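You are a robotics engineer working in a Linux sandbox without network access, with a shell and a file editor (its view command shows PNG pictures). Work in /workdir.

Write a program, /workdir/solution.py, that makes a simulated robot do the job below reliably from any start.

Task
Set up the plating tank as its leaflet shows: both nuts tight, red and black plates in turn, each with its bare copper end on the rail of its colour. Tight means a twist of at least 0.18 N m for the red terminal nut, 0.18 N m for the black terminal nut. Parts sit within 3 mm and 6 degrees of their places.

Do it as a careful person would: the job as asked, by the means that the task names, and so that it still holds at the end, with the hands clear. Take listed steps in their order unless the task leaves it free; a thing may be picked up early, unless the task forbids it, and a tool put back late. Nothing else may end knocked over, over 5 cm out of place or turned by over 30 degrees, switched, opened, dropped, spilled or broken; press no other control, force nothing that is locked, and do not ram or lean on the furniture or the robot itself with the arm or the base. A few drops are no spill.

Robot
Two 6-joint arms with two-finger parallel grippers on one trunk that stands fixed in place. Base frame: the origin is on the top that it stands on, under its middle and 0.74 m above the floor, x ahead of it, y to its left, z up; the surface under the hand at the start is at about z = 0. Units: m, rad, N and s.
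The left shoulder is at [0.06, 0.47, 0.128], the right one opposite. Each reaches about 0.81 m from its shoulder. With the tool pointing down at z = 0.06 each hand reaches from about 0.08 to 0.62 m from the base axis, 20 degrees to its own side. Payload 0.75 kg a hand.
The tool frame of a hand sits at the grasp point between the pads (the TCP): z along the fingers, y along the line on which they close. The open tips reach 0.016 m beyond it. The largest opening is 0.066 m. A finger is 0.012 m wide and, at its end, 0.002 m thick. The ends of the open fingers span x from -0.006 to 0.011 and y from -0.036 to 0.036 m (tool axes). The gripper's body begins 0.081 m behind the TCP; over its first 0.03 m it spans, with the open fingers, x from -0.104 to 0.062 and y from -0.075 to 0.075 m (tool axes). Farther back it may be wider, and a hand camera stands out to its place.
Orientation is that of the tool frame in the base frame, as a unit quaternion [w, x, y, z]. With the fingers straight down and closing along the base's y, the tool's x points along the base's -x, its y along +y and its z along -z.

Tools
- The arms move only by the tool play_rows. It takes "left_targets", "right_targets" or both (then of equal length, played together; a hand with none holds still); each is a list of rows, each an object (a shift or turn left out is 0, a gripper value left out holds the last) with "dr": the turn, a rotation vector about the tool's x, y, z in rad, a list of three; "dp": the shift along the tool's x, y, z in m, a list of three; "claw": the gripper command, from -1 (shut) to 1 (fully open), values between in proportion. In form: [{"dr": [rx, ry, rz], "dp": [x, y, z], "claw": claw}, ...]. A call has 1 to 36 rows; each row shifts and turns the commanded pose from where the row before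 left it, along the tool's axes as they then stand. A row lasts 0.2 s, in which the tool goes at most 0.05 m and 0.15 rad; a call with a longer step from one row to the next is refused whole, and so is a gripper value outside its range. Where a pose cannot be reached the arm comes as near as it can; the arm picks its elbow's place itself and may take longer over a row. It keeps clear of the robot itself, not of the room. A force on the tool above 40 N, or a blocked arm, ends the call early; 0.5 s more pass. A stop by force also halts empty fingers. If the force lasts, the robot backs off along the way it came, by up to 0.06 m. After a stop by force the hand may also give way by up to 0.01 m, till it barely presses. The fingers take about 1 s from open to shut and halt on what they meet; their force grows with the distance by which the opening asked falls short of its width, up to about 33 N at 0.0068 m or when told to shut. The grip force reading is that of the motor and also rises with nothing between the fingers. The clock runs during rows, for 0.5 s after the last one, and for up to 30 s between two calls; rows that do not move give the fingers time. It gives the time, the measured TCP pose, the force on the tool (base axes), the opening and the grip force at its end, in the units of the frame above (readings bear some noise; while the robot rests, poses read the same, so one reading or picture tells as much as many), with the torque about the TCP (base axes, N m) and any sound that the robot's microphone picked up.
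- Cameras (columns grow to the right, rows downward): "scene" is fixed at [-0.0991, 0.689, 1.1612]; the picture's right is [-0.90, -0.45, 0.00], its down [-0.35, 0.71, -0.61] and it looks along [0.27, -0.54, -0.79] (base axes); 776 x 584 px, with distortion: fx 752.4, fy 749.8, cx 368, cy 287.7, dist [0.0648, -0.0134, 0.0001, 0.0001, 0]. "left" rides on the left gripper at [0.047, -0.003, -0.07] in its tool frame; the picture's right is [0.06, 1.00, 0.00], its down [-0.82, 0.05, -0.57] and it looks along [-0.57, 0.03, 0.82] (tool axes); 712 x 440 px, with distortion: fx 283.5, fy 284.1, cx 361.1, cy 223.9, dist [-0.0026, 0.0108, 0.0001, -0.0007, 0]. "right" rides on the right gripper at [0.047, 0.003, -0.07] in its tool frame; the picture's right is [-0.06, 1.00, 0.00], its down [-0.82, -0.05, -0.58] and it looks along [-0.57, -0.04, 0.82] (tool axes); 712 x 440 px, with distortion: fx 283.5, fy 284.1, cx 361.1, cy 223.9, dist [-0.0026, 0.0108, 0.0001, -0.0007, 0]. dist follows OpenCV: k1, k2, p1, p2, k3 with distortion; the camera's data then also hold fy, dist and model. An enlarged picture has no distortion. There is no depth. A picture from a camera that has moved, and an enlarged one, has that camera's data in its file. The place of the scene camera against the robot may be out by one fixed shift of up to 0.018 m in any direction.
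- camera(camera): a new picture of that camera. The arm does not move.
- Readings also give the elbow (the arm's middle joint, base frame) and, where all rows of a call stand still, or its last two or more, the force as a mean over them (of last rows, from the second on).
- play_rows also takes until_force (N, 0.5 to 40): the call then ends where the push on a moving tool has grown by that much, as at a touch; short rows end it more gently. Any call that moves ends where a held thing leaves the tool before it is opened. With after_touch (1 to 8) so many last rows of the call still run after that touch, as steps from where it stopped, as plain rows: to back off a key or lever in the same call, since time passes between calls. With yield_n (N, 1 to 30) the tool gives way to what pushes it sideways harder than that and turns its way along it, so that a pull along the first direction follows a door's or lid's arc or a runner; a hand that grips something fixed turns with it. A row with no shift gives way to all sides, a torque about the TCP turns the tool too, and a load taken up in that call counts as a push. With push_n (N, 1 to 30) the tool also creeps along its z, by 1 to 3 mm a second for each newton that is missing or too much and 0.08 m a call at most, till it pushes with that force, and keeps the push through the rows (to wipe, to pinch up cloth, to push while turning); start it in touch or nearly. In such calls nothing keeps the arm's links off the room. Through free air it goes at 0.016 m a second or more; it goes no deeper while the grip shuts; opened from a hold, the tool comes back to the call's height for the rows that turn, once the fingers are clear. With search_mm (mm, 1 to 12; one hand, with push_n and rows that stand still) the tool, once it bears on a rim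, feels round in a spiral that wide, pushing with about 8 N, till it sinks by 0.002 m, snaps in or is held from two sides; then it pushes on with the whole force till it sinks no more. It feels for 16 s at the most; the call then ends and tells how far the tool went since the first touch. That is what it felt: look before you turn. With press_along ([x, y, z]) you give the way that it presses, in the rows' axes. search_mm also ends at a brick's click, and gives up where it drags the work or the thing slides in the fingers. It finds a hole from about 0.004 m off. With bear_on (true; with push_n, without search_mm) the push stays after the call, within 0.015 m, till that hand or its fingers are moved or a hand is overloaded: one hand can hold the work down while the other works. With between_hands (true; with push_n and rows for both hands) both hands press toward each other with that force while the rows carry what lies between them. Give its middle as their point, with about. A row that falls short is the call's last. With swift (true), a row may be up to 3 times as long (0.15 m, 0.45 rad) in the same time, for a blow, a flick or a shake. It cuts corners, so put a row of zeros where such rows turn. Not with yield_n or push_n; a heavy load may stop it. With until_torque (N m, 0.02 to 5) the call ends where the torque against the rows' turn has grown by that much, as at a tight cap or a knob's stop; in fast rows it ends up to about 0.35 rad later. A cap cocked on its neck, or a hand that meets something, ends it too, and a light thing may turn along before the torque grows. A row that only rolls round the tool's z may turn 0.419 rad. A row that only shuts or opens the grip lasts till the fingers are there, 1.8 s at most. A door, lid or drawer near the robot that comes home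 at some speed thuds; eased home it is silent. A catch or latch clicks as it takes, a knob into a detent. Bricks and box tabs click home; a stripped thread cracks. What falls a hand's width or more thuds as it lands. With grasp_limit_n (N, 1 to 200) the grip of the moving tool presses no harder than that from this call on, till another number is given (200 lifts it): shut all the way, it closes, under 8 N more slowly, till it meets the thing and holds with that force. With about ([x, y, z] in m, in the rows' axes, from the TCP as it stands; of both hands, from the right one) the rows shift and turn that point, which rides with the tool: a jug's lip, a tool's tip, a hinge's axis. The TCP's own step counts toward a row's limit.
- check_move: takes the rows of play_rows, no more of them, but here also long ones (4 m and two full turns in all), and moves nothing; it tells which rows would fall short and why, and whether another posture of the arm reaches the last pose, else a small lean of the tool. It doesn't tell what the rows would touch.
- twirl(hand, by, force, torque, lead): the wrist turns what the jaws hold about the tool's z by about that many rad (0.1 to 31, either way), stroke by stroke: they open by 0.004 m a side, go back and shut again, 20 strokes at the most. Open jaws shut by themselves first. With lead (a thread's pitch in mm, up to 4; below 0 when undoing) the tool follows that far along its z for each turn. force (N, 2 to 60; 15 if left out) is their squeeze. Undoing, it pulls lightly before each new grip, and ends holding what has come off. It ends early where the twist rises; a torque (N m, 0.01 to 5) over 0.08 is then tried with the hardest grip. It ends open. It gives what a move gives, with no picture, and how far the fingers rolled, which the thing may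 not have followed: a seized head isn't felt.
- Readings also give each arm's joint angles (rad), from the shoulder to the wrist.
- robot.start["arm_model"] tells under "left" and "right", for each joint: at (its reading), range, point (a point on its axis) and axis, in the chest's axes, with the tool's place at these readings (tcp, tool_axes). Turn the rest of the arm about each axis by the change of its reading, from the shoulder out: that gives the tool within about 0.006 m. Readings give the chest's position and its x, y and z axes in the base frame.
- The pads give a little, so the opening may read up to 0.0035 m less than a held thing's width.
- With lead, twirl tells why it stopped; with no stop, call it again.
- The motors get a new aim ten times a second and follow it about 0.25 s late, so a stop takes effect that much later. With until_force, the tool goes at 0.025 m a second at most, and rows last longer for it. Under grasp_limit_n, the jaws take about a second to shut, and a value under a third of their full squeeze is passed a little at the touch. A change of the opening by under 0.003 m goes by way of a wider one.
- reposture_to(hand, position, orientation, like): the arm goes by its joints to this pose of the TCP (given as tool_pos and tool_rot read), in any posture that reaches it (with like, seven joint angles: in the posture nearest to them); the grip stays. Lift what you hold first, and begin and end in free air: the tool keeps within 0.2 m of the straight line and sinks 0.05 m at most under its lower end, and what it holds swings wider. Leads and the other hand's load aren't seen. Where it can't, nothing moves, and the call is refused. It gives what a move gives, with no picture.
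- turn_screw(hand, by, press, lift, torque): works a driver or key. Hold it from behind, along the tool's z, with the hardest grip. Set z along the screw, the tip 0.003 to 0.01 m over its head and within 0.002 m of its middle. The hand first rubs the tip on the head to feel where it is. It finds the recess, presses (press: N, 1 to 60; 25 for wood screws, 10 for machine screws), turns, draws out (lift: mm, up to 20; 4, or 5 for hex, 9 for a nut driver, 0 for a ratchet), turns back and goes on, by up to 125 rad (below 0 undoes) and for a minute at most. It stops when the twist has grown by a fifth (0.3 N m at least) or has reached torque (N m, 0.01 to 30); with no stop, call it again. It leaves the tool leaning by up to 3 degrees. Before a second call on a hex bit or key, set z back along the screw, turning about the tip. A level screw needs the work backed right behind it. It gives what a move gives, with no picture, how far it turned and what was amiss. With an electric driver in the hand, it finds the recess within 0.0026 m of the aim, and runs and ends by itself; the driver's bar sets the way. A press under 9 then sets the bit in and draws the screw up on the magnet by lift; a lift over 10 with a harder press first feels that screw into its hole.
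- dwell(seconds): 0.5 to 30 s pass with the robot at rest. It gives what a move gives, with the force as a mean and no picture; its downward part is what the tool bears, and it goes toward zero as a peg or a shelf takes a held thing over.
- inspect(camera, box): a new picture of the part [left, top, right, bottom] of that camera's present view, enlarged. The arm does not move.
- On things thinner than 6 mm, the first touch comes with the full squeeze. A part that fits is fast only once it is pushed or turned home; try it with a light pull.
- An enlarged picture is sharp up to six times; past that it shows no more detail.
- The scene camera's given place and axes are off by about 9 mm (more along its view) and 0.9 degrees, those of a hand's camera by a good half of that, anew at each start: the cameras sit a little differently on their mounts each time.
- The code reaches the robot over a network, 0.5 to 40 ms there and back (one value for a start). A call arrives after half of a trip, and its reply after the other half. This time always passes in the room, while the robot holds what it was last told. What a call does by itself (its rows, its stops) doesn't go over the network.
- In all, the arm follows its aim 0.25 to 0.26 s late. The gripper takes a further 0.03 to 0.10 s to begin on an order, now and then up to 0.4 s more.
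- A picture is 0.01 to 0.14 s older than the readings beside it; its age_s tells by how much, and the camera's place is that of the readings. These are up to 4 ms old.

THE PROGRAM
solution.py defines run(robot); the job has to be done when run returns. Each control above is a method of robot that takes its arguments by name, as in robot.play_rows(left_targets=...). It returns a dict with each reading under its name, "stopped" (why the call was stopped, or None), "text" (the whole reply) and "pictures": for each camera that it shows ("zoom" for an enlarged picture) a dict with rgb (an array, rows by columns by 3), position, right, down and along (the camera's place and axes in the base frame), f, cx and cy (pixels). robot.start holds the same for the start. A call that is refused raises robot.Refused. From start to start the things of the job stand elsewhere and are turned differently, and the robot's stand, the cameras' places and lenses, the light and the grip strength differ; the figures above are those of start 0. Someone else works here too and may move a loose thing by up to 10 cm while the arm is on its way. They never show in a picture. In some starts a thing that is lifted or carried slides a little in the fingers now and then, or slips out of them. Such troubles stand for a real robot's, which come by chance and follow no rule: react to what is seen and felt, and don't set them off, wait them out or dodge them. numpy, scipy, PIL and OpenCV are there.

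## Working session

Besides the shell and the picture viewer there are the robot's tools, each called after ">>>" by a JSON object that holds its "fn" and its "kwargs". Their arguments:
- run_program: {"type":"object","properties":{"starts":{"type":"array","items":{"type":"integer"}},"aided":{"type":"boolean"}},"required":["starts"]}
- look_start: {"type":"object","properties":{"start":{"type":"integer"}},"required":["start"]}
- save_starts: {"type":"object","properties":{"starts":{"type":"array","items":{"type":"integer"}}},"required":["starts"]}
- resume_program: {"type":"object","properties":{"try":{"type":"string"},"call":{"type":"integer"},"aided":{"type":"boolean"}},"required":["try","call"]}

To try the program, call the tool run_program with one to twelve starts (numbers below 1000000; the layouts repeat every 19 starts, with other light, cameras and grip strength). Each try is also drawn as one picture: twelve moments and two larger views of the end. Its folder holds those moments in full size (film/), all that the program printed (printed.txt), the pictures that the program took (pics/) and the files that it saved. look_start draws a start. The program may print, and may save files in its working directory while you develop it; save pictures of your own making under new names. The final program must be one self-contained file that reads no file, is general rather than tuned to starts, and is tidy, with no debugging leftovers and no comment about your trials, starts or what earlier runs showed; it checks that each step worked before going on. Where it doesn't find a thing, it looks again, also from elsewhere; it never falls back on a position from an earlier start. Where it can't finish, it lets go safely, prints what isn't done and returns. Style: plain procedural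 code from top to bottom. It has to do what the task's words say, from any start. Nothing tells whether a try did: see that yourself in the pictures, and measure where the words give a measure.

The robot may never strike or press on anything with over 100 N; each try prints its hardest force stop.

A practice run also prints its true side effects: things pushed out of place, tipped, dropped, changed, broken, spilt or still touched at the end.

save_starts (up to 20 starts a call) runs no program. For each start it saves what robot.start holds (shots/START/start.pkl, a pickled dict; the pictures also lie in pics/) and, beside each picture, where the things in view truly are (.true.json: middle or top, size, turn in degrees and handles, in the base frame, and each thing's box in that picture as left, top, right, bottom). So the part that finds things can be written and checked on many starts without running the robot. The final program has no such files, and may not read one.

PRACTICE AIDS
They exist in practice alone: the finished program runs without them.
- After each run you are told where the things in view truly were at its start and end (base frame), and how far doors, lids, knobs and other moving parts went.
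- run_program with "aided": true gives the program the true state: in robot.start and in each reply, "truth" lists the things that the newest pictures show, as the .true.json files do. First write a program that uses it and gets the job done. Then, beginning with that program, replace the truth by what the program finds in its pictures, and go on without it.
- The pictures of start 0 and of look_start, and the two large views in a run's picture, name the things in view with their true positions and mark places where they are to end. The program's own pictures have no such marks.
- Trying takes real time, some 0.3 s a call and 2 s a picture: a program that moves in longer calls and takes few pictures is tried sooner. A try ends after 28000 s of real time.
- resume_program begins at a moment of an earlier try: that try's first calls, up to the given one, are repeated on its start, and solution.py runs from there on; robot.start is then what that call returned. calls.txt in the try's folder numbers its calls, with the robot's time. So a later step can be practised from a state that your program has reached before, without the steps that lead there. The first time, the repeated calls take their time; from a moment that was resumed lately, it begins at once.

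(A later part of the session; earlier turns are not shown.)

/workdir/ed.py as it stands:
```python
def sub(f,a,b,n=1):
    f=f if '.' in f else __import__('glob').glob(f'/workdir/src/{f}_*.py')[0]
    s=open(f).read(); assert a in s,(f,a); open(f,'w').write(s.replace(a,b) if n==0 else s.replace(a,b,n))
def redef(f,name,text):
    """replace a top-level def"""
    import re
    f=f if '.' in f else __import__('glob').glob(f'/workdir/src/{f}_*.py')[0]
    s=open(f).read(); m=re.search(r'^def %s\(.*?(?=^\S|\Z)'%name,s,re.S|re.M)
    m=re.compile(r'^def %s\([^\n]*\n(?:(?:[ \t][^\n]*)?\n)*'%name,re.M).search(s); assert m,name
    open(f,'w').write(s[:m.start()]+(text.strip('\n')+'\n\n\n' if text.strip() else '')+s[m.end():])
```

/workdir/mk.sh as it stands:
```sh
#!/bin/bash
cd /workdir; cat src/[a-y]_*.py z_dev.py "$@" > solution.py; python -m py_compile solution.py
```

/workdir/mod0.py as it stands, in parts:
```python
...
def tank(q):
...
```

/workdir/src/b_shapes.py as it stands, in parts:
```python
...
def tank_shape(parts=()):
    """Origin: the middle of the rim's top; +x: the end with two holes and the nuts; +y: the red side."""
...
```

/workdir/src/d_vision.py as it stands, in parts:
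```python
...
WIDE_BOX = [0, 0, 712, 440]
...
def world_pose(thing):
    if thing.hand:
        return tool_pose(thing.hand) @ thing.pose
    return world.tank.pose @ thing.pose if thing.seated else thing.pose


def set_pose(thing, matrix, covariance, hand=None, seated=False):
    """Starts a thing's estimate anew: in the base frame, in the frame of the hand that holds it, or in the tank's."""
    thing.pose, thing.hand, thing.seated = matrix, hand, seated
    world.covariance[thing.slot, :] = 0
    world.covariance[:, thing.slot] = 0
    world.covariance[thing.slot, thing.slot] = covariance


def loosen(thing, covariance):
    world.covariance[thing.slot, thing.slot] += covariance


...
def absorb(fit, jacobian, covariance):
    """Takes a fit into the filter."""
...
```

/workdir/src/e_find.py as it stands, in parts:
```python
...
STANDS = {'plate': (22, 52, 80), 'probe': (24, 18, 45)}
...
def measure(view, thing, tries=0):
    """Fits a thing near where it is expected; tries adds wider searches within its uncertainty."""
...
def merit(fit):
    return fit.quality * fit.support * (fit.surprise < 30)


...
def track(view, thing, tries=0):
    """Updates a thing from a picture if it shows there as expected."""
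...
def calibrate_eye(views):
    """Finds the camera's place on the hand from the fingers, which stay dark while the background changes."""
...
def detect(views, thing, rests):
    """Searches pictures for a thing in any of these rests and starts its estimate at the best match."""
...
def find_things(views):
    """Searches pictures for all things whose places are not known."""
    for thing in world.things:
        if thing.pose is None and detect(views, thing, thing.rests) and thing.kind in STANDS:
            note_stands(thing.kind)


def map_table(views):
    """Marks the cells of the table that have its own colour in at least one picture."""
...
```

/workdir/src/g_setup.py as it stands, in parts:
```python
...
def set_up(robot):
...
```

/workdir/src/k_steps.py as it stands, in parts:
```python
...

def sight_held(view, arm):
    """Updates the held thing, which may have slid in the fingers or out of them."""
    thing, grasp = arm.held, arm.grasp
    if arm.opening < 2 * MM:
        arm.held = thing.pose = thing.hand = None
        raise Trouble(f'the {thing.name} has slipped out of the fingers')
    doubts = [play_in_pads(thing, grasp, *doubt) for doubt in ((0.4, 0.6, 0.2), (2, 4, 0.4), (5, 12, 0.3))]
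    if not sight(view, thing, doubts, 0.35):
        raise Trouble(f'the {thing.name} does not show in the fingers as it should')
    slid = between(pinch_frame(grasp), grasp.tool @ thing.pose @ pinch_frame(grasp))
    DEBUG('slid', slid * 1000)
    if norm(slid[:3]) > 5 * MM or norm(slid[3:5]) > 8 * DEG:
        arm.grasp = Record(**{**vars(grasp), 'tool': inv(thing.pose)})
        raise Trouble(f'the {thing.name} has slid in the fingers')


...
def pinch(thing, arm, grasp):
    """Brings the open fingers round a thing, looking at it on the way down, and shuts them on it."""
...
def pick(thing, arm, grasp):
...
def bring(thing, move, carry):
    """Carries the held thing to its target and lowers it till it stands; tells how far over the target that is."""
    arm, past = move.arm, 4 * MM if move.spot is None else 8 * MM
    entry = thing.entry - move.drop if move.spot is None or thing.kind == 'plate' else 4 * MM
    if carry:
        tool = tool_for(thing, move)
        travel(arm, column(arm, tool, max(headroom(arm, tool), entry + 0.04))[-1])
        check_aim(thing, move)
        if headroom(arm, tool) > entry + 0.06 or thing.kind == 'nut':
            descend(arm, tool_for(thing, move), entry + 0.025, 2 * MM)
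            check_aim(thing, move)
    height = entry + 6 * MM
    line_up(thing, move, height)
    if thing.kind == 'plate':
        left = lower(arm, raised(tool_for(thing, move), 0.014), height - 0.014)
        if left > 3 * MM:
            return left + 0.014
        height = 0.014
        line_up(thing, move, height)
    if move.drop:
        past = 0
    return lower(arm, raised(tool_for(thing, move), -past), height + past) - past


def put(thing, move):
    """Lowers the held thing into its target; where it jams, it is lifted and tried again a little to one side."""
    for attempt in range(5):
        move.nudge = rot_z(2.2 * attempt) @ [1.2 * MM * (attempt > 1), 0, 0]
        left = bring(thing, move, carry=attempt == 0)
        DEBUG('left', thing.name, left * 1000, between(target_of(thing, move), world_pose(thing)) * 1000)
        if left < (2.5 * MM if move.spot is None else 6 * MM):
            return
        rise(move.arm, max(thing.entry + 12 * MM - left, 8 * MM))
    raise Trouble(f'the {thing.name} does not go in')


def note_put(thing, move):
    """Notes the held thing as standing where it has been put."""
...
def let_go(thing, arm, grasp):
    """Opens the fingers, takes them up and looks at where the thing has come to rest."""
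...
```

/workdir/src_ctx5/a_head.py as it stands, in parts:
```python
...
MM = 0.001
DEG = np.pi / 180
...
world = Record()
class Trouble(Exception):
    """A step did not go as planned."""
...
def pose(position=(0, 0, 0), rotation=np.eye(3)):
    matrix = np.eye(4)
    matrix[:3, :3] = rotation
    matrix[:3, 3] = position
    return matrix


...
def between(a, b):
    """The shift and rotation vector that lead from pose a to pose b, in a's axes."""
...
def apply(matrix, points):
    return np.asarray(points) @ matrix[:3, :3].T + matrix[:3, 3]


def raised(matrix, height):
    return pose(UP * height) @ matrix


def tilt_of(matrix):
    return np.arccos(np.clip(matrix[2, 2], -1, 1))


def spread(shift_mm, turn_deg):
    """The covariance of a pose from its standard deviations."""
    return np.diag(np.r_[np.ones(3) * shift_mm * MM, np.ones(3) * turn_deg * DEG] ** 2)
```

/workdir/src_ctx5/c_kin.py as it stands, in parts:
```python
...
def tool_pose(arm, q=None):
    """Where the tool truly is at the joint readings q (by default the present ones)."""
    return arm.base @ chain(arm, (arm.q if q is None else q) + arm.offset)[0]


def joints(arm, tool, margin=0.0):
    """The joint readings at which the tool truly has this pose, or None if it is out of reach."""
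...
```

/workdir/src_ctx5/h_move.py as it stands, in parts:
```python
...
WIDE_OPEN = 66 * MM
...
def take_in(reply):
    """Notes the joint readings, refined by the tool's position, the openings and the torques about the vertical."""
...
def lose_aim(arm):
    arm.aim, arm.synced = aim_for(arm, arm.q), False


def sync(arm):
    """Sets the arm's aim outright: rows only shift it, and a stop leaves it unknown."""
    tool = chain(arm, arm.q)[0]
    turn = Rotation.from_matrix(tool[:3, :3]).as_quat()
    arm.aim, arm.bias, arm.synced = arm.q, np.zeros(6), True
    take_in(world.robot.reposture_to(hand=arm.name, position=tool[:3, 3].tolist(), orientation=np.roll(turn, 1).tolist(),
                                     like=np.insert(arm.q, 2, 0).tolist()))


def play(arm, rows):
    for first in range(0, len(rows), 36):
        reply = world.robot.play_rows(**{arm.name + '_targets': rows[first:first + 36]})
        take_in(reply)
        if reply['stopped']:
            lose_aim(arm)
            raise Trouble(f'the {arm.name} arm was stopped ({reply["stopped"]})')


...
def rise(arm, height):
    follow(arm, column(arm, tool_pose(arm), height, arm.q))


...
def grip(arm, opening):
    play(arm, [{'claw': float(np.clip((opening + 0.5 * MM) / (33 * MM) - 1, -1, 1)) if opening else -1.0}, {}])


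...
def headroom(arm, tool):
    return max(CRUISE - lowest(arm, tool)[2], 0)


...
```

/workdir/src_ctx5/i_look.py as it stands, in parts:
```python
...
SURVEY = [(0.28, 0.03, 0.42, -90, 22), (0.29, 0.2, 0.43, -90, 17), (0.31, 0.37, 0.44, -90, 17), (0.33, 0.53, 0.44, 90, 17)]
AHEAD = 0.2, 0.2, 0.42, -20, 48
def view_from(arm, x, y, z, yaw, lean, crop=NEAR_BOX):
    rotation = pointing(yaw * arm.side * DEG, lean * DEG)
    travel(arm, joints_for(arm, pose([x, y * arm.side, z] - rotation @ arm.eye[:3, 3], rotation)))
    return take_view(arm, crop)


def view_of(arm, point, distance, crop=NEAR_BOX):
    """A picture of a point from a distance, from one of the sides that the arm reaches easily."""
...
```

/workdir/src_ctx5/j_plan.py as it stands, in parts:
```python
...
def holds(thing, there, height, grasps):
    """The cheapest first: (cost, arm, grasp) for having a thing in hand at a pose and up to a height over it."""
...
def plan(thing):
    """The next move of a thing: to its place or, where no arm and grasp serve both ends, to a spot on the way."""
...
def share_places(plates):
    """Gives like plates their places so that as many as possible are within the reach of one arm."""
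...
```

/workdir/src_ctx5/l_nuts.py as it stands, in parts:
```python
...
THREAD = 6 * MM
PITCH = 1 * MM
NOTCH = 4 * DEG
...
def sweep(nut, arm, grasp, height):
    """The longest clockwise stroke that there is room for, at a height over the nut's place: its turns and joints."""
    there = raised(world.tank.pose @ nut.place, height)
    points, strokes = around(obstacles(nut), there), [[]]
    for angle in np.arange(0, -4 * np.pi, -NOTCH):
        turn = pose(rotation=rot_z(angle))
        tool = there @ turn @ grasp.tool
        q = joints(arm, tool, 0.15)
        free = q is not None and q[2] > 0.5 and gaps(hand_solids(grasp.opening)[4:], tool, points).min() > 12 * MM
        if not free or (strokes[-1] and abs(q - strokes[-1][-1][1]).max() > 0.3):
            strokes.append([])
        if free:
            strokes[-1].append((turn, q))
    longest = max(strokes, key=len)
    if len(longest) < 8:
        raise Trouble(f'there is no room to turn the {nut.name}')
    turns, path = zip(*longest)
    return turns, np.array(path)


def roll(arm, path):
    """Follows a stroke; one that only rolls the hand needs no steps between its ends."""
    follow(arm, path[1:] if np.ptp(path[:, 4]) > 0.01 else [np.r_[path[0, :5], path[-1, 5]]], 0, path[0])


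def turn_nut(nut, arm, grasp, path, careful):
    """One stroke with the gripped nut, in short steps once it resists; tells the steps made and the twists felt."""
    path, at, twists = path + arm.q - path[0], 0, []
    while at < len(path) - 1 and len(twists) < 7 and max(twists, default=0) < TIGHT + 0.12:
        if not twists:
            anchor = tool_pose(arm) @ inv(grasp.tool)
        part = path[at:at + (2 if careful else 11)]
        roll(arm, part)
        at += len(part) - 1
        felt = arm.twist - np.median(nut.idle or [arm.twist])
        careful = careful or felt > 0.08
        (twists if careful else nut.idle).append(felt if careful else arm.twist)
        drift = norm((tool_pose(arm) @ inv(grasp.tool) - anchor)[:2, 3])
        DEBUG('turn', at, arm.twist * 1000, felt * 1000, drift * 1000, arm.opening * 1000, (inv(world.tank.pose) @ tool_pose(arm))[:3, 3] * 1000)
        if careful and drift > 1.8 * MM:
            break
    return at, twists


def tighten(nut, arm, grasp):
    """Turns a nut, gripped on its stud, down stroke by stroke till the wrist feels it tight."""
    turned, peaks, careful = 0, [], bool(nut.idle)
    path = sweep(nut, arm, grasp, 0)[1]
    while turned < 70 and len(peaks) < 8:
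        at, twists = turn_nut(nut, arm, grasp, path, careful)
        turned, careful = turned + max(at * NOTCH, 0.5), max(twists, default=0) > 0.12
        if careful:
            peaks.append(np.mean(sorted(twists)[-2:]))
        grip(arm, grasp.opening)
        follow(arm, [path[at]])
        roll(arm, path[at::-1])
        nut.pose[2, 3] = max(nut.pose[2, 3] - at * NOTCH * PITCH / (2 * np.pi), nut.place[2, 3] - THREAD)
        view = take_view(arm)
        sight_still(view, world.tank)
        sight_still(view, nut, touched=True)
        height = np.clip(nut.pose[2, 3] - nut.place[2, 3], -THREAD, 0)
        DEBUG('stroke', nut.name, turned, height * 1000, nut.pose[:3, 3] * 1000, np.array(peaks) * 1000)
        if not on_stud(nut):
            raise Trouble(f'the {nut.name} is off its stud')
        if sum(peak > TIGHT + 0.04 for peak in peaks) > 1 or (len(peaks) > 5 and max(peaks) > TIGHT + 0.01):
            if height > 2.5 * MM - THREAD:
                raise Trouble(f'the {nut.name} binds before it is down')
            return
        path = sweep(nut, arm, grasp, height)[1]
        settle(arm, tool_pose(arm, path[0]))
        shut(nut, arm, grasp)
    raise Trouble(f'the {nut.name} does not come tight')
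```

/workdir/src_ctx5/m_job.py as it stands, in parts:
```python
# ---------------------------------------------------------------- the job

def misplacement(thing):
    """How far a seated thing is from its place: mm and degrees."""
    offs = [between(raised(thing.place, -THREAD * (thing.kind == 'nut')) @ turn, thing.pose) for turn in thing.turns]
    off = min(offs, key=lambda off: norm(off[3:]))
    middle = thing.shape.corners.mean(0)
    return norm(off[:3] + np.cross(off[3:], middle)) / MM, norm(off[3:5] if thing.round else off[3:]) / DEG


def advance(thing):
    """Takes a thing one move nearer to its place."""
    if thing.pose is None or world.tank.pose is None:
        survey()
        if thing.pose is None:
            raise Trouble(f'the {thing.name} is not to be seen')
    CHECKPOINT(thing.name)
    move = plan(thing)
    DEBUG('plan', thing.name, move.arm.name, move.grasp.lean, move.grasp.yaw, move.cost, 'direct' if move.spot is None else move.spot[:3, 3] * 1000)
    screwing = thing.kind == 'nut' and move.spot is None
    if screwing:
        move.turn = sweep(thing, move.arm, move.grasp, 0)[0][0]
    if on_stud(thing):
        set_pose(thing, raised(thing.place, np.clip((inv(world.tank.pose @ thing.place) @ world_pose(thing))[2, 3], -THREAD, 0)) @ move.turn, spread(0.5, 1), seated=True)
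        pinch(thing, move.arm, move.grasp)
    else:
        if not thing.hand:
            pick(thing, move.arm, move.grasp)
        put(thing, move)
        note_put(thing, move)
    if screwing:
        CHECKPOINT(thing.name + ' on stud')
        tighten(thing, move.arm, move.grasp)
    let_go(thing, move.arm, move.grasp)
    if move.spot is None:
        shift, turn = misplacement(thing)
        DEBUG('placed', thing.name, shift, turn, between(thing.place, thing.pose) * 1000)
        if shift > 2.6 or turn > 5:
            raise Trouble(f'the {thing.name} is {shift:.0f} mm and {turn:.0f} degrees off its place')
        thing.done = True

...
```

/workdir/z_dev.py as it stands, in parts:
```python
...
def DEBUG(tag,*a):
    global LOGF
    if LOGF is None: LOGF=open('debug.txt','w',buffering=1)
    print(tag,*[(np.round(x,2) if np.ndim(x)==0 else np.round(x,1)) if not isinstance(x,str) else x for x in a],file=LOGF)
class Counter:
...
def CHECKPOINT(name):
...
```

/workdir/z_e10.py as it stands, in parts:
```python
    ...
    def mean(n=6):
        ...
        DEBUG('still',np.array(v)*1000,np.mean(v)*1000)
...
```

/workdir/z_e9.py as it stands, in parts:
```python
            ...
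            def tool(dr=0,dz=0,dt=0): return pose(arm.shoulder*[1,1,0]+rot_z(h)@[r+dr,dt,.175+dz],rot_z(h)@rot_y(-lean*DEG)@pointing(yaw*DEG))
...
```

View /workdir/v/a.png

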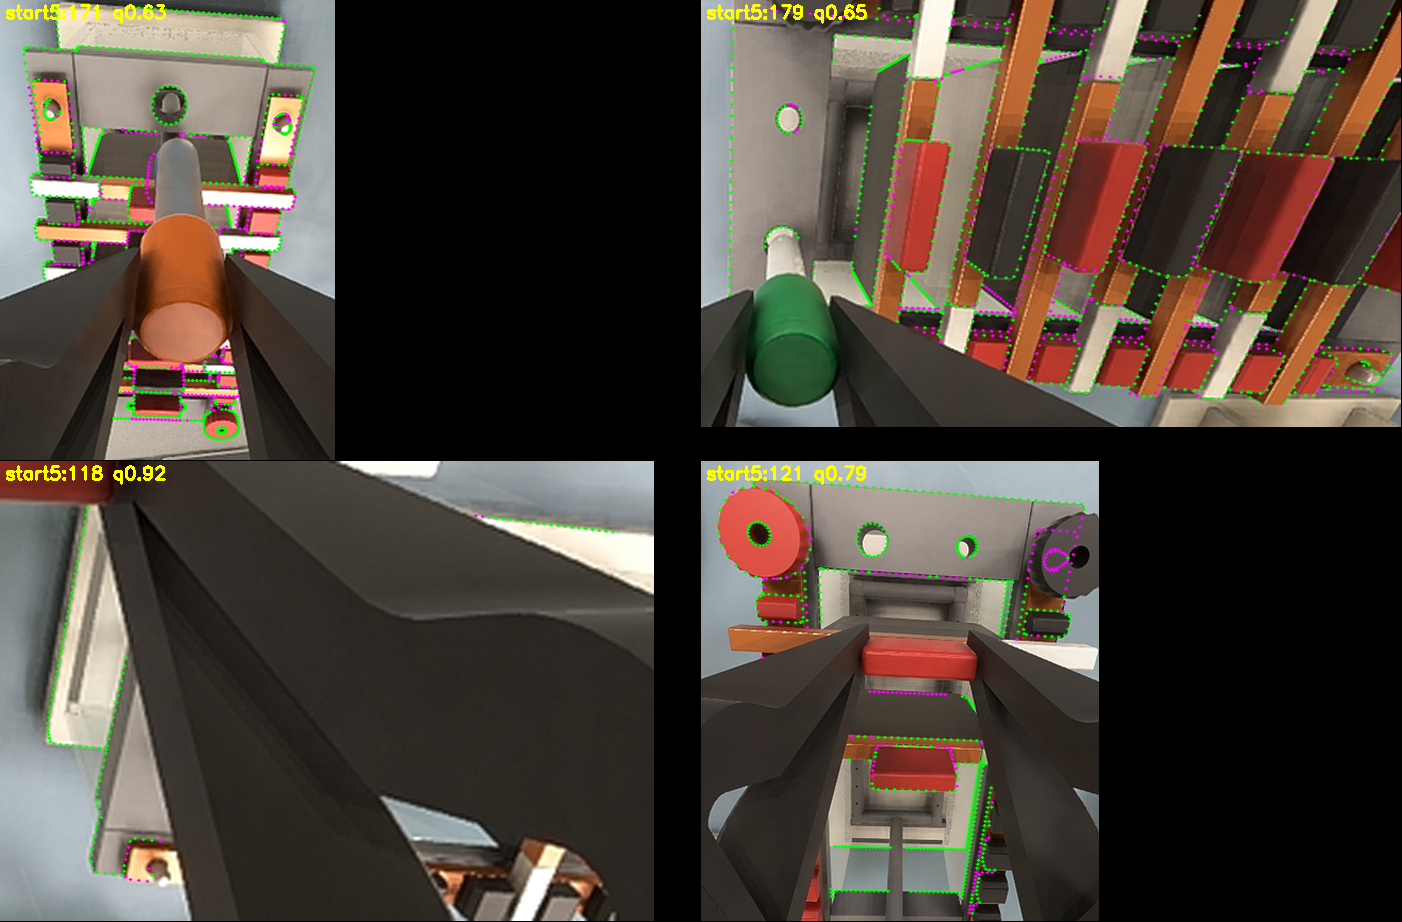

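```bash
cd /workdir; export OMP_NUM_THREADS=1 OPENBLAS_NUM_THREADS=1
cat > /tmp/e2.py <<'EOF'
import sys; sys.path.insert(0,'/workdir')
from ed import *
redef('k','sight','''
def better(fit, best):
    """Whether a fit under a looser prior is so much better that the thing must have moved."""
    if best.surprise > 16:
        return merit(fit) > 0.9 * merit(best)
    return merit(fit) > 1.2 * merit(best) and fit.support > 1.1 * best.support and fit.quality > best.quality + 0.08


def sight(view, thing, doubts, least_quality):
    """Updates a thing from a picture, with the least of these added doubts that lets it fit well; tells if it did."""
    covariance, best = world.covariance, None
    for level, doubt in enumerate(doubts):
        world.covariance = covariance.copy()
        loosen(thing, doubt)
        fit = measure(view, thing, tries=3 * level)
        DEBUG("sight", thing.name, level, fit.quality, fit.seen, fit.support, fit.surprise, (getattr(fit, 'delta', np.zeros(6))*1000).round(1), (np.sqrt(np.diag(fit.covariance))*1000).round())
        if best is None or better(fit, best):
            best, loosened = fit, world.covariance
        if (best.quality > (0.65 if thing is world.tank else 0.8) and best.surprise < 16) or fit.shown < thing.least_seen / 3:
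            break
    found = best.quality > least_quality and best.seen > thing.least_seen / 3 and merit(best) > 0
    world.covariance = loosened if found else covariance
    if found:
        absorb(best, best.jacobian, best.covariance)
    return found or (thing is world.tank and best.shown < thing.least_seen)
''')
redef('i','survey','''
def confirm(views, thing):
    """Refines a thing's place from pictures, or drops it if none of them shows the thing there."""
    loosen(thing, spread(1, 0.5))
    if not sum(track(view, thing, tries=2) for view in views):
        thing.pose = None


def survey():
    """Looks the whole table over, drops the places that no longer hold and searches for what is missing."""
    views, shake = [], world.random.uniform(-1, 1, 5) * [0.02, 0.04, 0.01, 30, 6] * (world.bare is not None)
    for arm in world.arms:
        if not arm.held:
            grip(arm, WIDE_OPEN)
        views += [view_from(arm, *(spot + shake)) for spot in SURVEY]
        if world.bare is None:
            calibrate_eye(views[-len(SURVEY):])
        if world.leaflet.pose is None and arm.side > 0:
            views.append(view_from(arm, *AHEAD, WIDE_BOX))
    if world.tank.pose is not None:
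        confirm(views, world.tank)
    if world.tank.pose is None and not detect(views, world.tank, world.tank.rests):
        raise Trouble('the tank is not to be seen')
    for arm in world.arms[::-1]:
        views.append(view_of(arm, world.tank.pose[:3, 3], 0.33))
        track(views[-1], world.tank, tries=4)
    for thing in world.things:
        if thing.grasps and not thing.done and not thing.hand:
            if thing.pose is None and thing.origin is not None:
                set_pose(thing, thing.place, spread(2, 2), seated=True)
            if thing.pose is not None:
                confirm(views, thing)
    find_things(views)
    map_table(views)
''')
# refusals
sub('h','''    arm.aim, arm.bias, arm.synced = arm.q, np.zeros(6), True
    take_in(world.robot.reposture_to(hand=arm.name, position=tool[:3, 3].tolist(), orientation=np.roll(turn, 1).tolist(),
                                     like=np.insert(arm.q, 2, 0).tolist()))
''','''    arm.aim, arm.bias, arm.synced = arm.q, np.zeros(6), True
    command(arm, world.robot.reposture_to, hand=arm.name, position=tool[:3, 3].tolist(),
            orientation=np.roll(turn, 1).tolist(), like=np.insert(arm.q, 2, 0).tolist())
''')
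sub('h','''def sync(arm):''','''def command(arm, control, **arguments):
    """Calls one of the robot's controls for an arm; a stop or a refusal is a trouble."""
    try:
        reply = control(**arguments)
        take_in(reply)
        why = reply['stopped']
    except world.robot.Refused as refusal:
        why = str(refusal)
    if why:
        lose_aim(arm)
        raise Trouble(f'the {arm.name} arm was stopped ({why})')


def sync(arm):''')
redef('h','play','''
def play(arm, rows):
    for first in range(0, len(rows), 36):
        command(arm, world.robot.play_rows, **{arm.name + '_targets': rows[first:first + 36]})
''')
# nuts
redef('l','on_stud','''
def nut_height(nut):
    """How far a nut on its stud is over the start of the thread."""
    return np.clip((inv(world.tank.pose @ nut.place) @ world_pose(nut))[2, 3], -THREAD, 0)


def on_stud(thing):
    if thing.kind != 'nut' or thing.hand:
        return False
    off = inv(world.tank.pose @ thing.place) @ world_pose(thing)
    return norm(off[:2, 3]) < 7 * MM and abs(off[2, 3]) < 12 * MM and tilt_of(off) < 20 * DEG


def centre_on_stud(nut, height, turn=np.eye(4)):
    set_pose(nut, raised(nut.place, height) @ turn, spread([0.3, 0.3, 0.7], 0.5), seated=True)
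''')
sub('l',"        if careful and drift > 1.8 * MM:","        if careful and (drift > 1.8 * MM or twists[-1] < max(twists) - 0.1):")
sub('l','''        nut.pose[2, 3] = max(nut.pose[2, 3] - at * NOTCH * PITCH / (2 * np.pi), nut.place[2, 3] - THREAD)
''','''        centre_on_stud(nut, max(nut_height(nut) - at * NOTCH * PITCH / (2 * np.pi), -THREAD), turn)
''')
sub('l',"        height = np.clip(nut.pose[2, 3] - nut.place[2, 3], -THREAD, 0)\n","        height = nut_height(nut)\n")
sub('l',"    path = sweep(nut, arm, grasp, 0)[1]\n","    turn, path = sweep(nut, arm, grasp, 0)\n")
sub('l',"        path = sweep(nut, arm, grasp, height)[1]\n","        turn, path = sweep(nut, arm, grasp, height)\n")
sub('l',"    return turns, np.array(path)","    return turns[0], np.array(path)")
sub('l',"at a height over the nut's place: its turns and joints.","at a height over the nut's place: first turn and joints.")
sub('k',"        if left < (2.5 * MM if move.spot is None else 6 * MM):","        if left < (2.5 * MM if move.spot is None and thing.kind in ('sparger', 'nut') else 5 * MM):")
sub('k',"    entry = thing.entry - move.drop if move.spot is None or thing.kind == 'plate' else 4 * MM","    entry = thing.entry - move.drop if move.spot is None or thing.kind in STANDS else 4 * MM")
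open('/workdir/src/m_job.py','w').write('''# ---------------------------------------------------------------- the job

# The leaflet's steps: the things whose names end so.
STEPS = ['sparger', 'rail', 'nut', 'red plate', 'black plate', 'heater', 'probe', 'thermometer']


def check_place(thing):
    """Notes a thing as set up if it is seen at its place."""
    place = raised(thing.place, -THREAD * (thing.kind == 'nut'))
    off = min((between(place @ turn, thing.pose) for turn in thing.turns), key=lambda off: norm(off[3:]))
    shift = norm(off[:3] + np.cross(off[3:], thing.shape.corners.mean(0))) / MM
    turn = norm(off[3:5] if thing.round else off[3:]) / DEG
    DEBUG('placed', thing.name, shift, turn, between(thing.place, thing.pose) * 1000)
    if shift > 3 or turn > 5:
        raise Trouble(f'the {thing.name} is {shift:.0f} mm and {turn:.0f} degrees off its place')
    thing.done = True
    world.tank.model = tank_shape([part for part in world.things if part.done])


def advance(thing):
    """Takes a thing one move nearer to its place."""
    CHECKPOINT(thing.name)
    move = plan(thing)
    DEBUG('plan', thing.name, move.arm.name, move.grasp.lean, move.grasp.yaw, move.cost, 'direct' if move.spot is None else move.spot[:3, 3] * 1000)
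    screwing = thing.kind == 'nut' and move.spot is None
    if screwing:
        move.turn = sweep(thing, move.arm, move.grasp, 0)[0]
    if on_stud(thing):
        centre_on_stud(thing, nut_height(thing), move.turn)
        pinch(thing, move.arm, move.grasp)
    else:
        if not thing.hand:
            pick(thing, move.arm, move.grasp)
        put(thing, move)
        note_put(thing, move)
    if screwing:
        CHECKPOINT(thing.name + ' on stud')
        tighten(thing, move.arm, move.grasp)
    let_go(thing, move.arm, move.grasp)
    if move.spot is None:
        check_place(thing)


def back_off():
    """Takes both hands up out of the work; fingers that grip something standing open a little first."""
    for arm in world.arms:
        if arm.held and arm.opening < 2 * MM:
            note_lost(arm)
        if headroom(arm, tool_pose(arm)) > 0.01:
            if not arm.held and arm.opening > 2 * MM:
                grip(arm, arm.opening + 6 * MM)
            rise(arm, headroom(arm, tool_pose(arm)))


def attempt(action, *arguments):
    """Does something; after a trouble it says so and backs off. Tells whether all went well."""
    for count, step in enumerate([lambda: action(*arguments)] + [back_off] * 3):
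        try:
            step()
            return count == 0
        except Trouble as trouble:
            print(f'Trouble: {trouble}.')
            DEBUG('TROUBLE', str(trouble))
    return False


def next_of(things):
    """Of a step's things, the one in hand, or else the easiest to take."""
    def hardness(thing):
        choices = holds(thing, world_pose(thing), thing.lift, thing.grasps)
        return min(choices[0][0] if choices else 99, 99) // 4 + thing.failures - 20 * apply(world_pose(thing), (0, 0, 0))[2]

    return next((thing for thing in things if thing.hand), None) or min(things, key=hardness)


def work_on(things):
    """Makes one move in a step, after a look round if anything is missing."""
    if any(thing.pose is None for thing in things + [world.tank]):
        survey()
    found = [thing for thing in things if thing.pose is not None]
    if not found:
        raise Trouble(f'the {things[0].name} is not to be seen')
    if found[0].kind == 'plate' and not any(thing.hand or thing.seated for thing in found):
        share_places(things)
    thing = next_of(found)
    thing.failures += 1
    advance(thing)
    thing.failures -= 1


def do_step(things):
    """Sets up the things of one step; tells whether that worked."""
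    troubles = 0
    for _ in range(12 + 2 * len(things)):
        waiting = [thing for thing in things if not thing.done]
        if not waiting or troubles > 6:
            break
        troubles += not attempt(work_on, waiting)
    return all(thing.done for thing in things)


def put_back(arm):
    """Returns what a hand holds to where it was picked up."""
    thing = arm.held
    move = Record(arm=arm, grasp=arm.grasp, turn=np.eye(4), drop=0, spot=thing.origin)
    put(thing, move)
    note_put(thing, move)
    let_go(thing, arm, move.grasp)


def run(robot):
    set_up(robot)
    parts = [thing for thing in world.things if thing.grasps]
    for step in STEPS:
        if not do_step([thing for thing in parts if thing.name.rstrip(' 1234').endswith(step)]):
            break
    for arm in world.arms:
        if arm.held:
            attempt(put_back, arm)
        attempt(park, arm)
    undone = [thing.name for thing in parts if not thing.done]
    print('Not done: ' + ', '.join(undone) + '.' if undone else 'The tank is set up.')
''')
sub('k','''    if arm.opening < 2 * MM:
        arm.held = thing.pose = thing.hand = None
        raise Trouble''','''    if arm.opening < 2 * MM:
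        note_lost(arm)
        raise Trouble''')
sub('k','''def sight_held(view, arm):''','''def note_lost(arm):
    arm.held.pose = arm.held.hand = None
    arm.held = None


def sight_held(view, arm):''')
EOF
python /tmp/e2.py
cat > z_e8.py <<'EOF'
_run=run
def run(robot):
    _run(Counter(robot)); DEBUG('END','t',DEV.t,'cpu',time.process_time())
EOF
./mk.sh z_e8.py; cat t17.py; cat t11.py
```

```text
from off import *
GROUPS=[['sparger'],['red rail','black rail'],['red nut','black nut'],[f'red plate {k}' for k in (1,2,3,4)],[f'black plate {k}' for k in (1,2,3)],['heater','probe','thermometer']]
def load_est(s):
    V=load_survey(s) if s!=3 else load_new('runs/012_start3'); E=pickle.load(open(f'survey/est{s if s!=3 else 22}.pkl','rb')); T=truth(s); world.stands=E['stands']
    for t,M in zip(world.things,E['things']):
        t.pose=M
        if M is None and t.kind!='leaflet': continue
        if t.kind=='leaflet':
            t.pose=pose([*{0:(.55,-.07),1:(.48,.03),2:(.53,.05),3:(.42,.02),4:(.53,.17),5:(.55,.17),6:(.49,-.05),7:(.54,-.17),8:(.42,-.08),9:(.52,.03),10:(.53,-.06),11:(.47,.02),12:(.46,-.05),13:(.54,-.02),14:(.46,-.1),15:(.52,-.03),16:(.46,-.12),17:(.54,-.03),18:(.53,-.14)}[s],0],rot_y(30*DEG)); continue
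        e=terr(t,T)
        if e!='notruth': M[:3,3]-=np.array(eval(e))*MM
    for k in STANDS: note_stands(k)
    map_table(V); world.slots=[t.pose for t in world.things if t.kind=='plate' and t.pose is not None]
    return V
def named(n): return [t for t in world.things if t.name==n][0]
def sm(m): return '%s%d%s'%(m.arm.name[0].upper(),m.grasp.lean,'w'*(m.grasp.width>.03))
if __name__=='__main__':
  for s in eval(sys.argv[1]):
    load_est(s); o=[]; t0=time.time()
    for g in GROUPS:
      ts=[named(n) for n in g]
      if ts[0].kind=='plate': share_places(ts)
      for t in ts:
        if t.pose is None: o.append(t.name+'?')
        else:
            try:
                m=plan(t)
                if m.spot is not None or m.cost>8: o.append(t.name+':'+sm(m)+('' if m.spot is None else '>(%.2f,%.2f,%d)>%s'%(*m.spot[:2,3],tilt_of(m.spot)/DEG,sm(m.onward)))+' drop%d'%(m.drop*1000)*(m.drop>0)+'/%.0f'%m.cost)
            except Trouble: o.append(t.name+':NONE')
        t.pose=t.place; t.seated=True
    print(s,' | '.join(o),'%.0fs'%(time.time()-t0),flush=True)
from off import *
import off
for a in sys.argv[2:]: VERB.add(a)
for s in eval(sys.argv[1]):
    V=load_survey(s) if s<19 else load_new(f'runs/012_start{s-19}'); T=truth(s); t0=time.time(); out=[]
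    for arm in world.arms: calibrate_eye([v for v in V if v.arm is arm and v.f>400])
    find_things(V,world.things)
    def show(t):
        if t.kind=='leaflet': return 'leaf:'+(str(t.pose[:2,3].round(2)) if t.pose is not None else 'MISSING')
        e=terr(t,T)
        if e=='notruth': return ''
        if e!='MISSING' and np.abs(eval(e)).max()<22: return ('%s tilt%d'%(t.name,tilt_of(t.pose)/DEG) if tilt_of(t.pose)>.2 else '')
        return t.name+':'+e
    print(s,' '.join(filter(None,map(show,world.things))),'time %.1f'%(time.time()-t0),flush=True)
    pickle.dump(dict(things=[t.pose for t in world.things],stands=world.stands),open(f'survey/est{s}.pkl','wb'))
    sheet([cv2.resize(overlay(v),(534,330),interpolation=cv2.INTER_AREA) for v in V],f'v/s{s}.png',4 if s>18 else 3)
```

```bash
cd /workdir; export OMP_NUM_THREADS=1 OPENBLAS_NUM_THREADS=1
cat > /tmp/e3.py <<'EOF'
import sys; sys.path.insert(0,'/workdir')
from ed import *
redef('m','work_on','')
redef('m','do_step','''
def do_step(things):
    """Sets up the things of one step, with a look round whenever one is missing; tells whether that worked."""
    for _ in range(8 + 2 * len(things)):
        waiting = [thing for thing in things if not thing.done]
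        if not waiting or sum(thing.failures for thing in waiting) > 6:
            break
        if any(thing.pose is None for thing in waiting + [world.tank]):
            attempt(survey)
        found = [thing for thing in waiting if thing.pose is not None and world.tank.pose is not None]
        if not found:
            print(f'The {"tank" if world.tank.pose is None else waiting[0].name} is not to be seen.')
            waiting[0].failures += 2
            continue
        if found[0].kind == 'plate' and not any(thing.hand or thing.seated for thing in found):
            share_places(waiting)
        thing = next_of(found)
        thing.failures += not attempt(advance, thing)
    return all(thing.done for thing in things)
''')
sub('t11.py','find_things(V,world.things)','find_things(V)')
sub('t11.py',"    pickle.dump(dict(things=[t.pose for t in world.things],stands=world.stands),open(f'survey/est{s}.pkl','wb'))\n","")
EOF
python /tmp/e3.py; ./mk.sh z_e8.py
(timeout 560 python t11.py "[0,1,2,22]+list(range(4,19))" > /tmp/t11.txt 2>&1 &) ; timeout 560 python t17.py "range(19)"; cat /tmp/t11.txt
```

```text
0 sparger? 8s
1 sparger:L8>(0.17,-0.09,0)>R0/0 | red nut? 11s
2 red nut:L15/15 | black nut:L8>(0.17,0.00,0)>R-15/15 12s
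3 black nut:L-16>(0.06,-0.15,0)>R0/2 14s
4 red nut:L-48>(0.07,0.15,0)>L0/7 | black nut? | black plate 2:R0>(0.27,-0.04,0)>L-16w/2 | black plate 3:R0>(0.27,-0.04,0)>L-16w/2 21s
5 black nut:L8>(0.47,0.26,0)>L0/0 15s
6 red nut:L0>(0.17,0.11,0)>R0/1 | black nut:L-64>(0.04,0.18,0)>L0/9 22s
7 red nut:L0>(0.15,0.03,0)>R0/0 10s
8 black nut:L40>(0.38,0.51,47)>L8/49 13s
9 red nut:L15/38 | black nut:L16>(0.38,0.53,0)>L0/1 | red plate 1:NONE 10s
10 red rail:L0>(0.12,0.09,0)>R0/4 | red nut:L-16>(0.15,0.05,0)>R0/2 | heater:L-40 drop8/9 26s
11 red nut:L-112>(0.39,0.56,90)>L48/16 | black nut:R16>(0.49,-0.33,0)>R0/2 16s
12 red nut:L0>(0.12,0.09,0)>R0/1 | black nut:R-15/16 22s
13 red nut:L8>(0.14,0.11,0)>R0/1 | heater:R-40 drop8/10 8s
14 red nut:L-56>(0.12,0.11,0)>R0/7 | black nut? 15s
15 red nut:L8>(0.17,0.11,0)>R0/2 | black nut:NONE | red plate 4? 13s
16 red rail:L24>(0.10,0.11,0)>R0/4 | red nut:L-8>(0.04,-0.19,0)>R0/4 13s
17 sparger:R32>(0.14,-0.24,0)>R0/2 | red rail:L8>(0.15,0.03,0)>R0/4 | black nut:L24>(0.18,0.03,0)>R0/1 17s
18 sparger:L0>(0.10,0.23,0)>R24/2 | red rail:L0>(0.17,0.06,0)>R0/3 | red nut:L0>(0.17,0.03,0)>R0/0 13s
0 leaf:[0.21 0.19] red nut:MISSING time 13.5
1 leaf:[0.5  0.06] time 14.5
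2 leaf:MISSING time 14.8
22 leaf:[0.42 0.02] time 34.9
4 leaf:[0.2 0.4] red nut:MISSING black nut:MISSING time 13.0
5 leaf:[0.2  0.39] time 13.2
6 leaf:[ 0.49 -0.03] black nut tilt90 time 10.1
7 black rail:-9,25,2 leaf:[0.2  0.16] time 7.6
8 leaf:[ 0.42 -0.09] time 11.3
9 leaf:[0.2  0.35] black nut tilt89 time 11.9
10 leaf:[0.2 0.2] time 11.4
11 leaf:[0.47 0.07] red nut tilt90 black nut tilt46 time 9.9
12 leaf:[0.16 0.21] time 9.5
13 leaf:[0.2 0.2] red nut:-22,11,2 time 10.5
14 leaf:MISSING red nut tilt93 black nut:MISSING time 13.1
15 red plate 4:MISSING leaf:[ 0.26 -0.37] time 8.8
16 red rail:-25,11,4 leaf:[ 0.46 -0.26] time 10.0
17 tank:-22,14,0 leaf:[0.21 0.15] red nut tilt46 black nut tilt44 time 9.6
18 leaf:MISSING time 8.9
```

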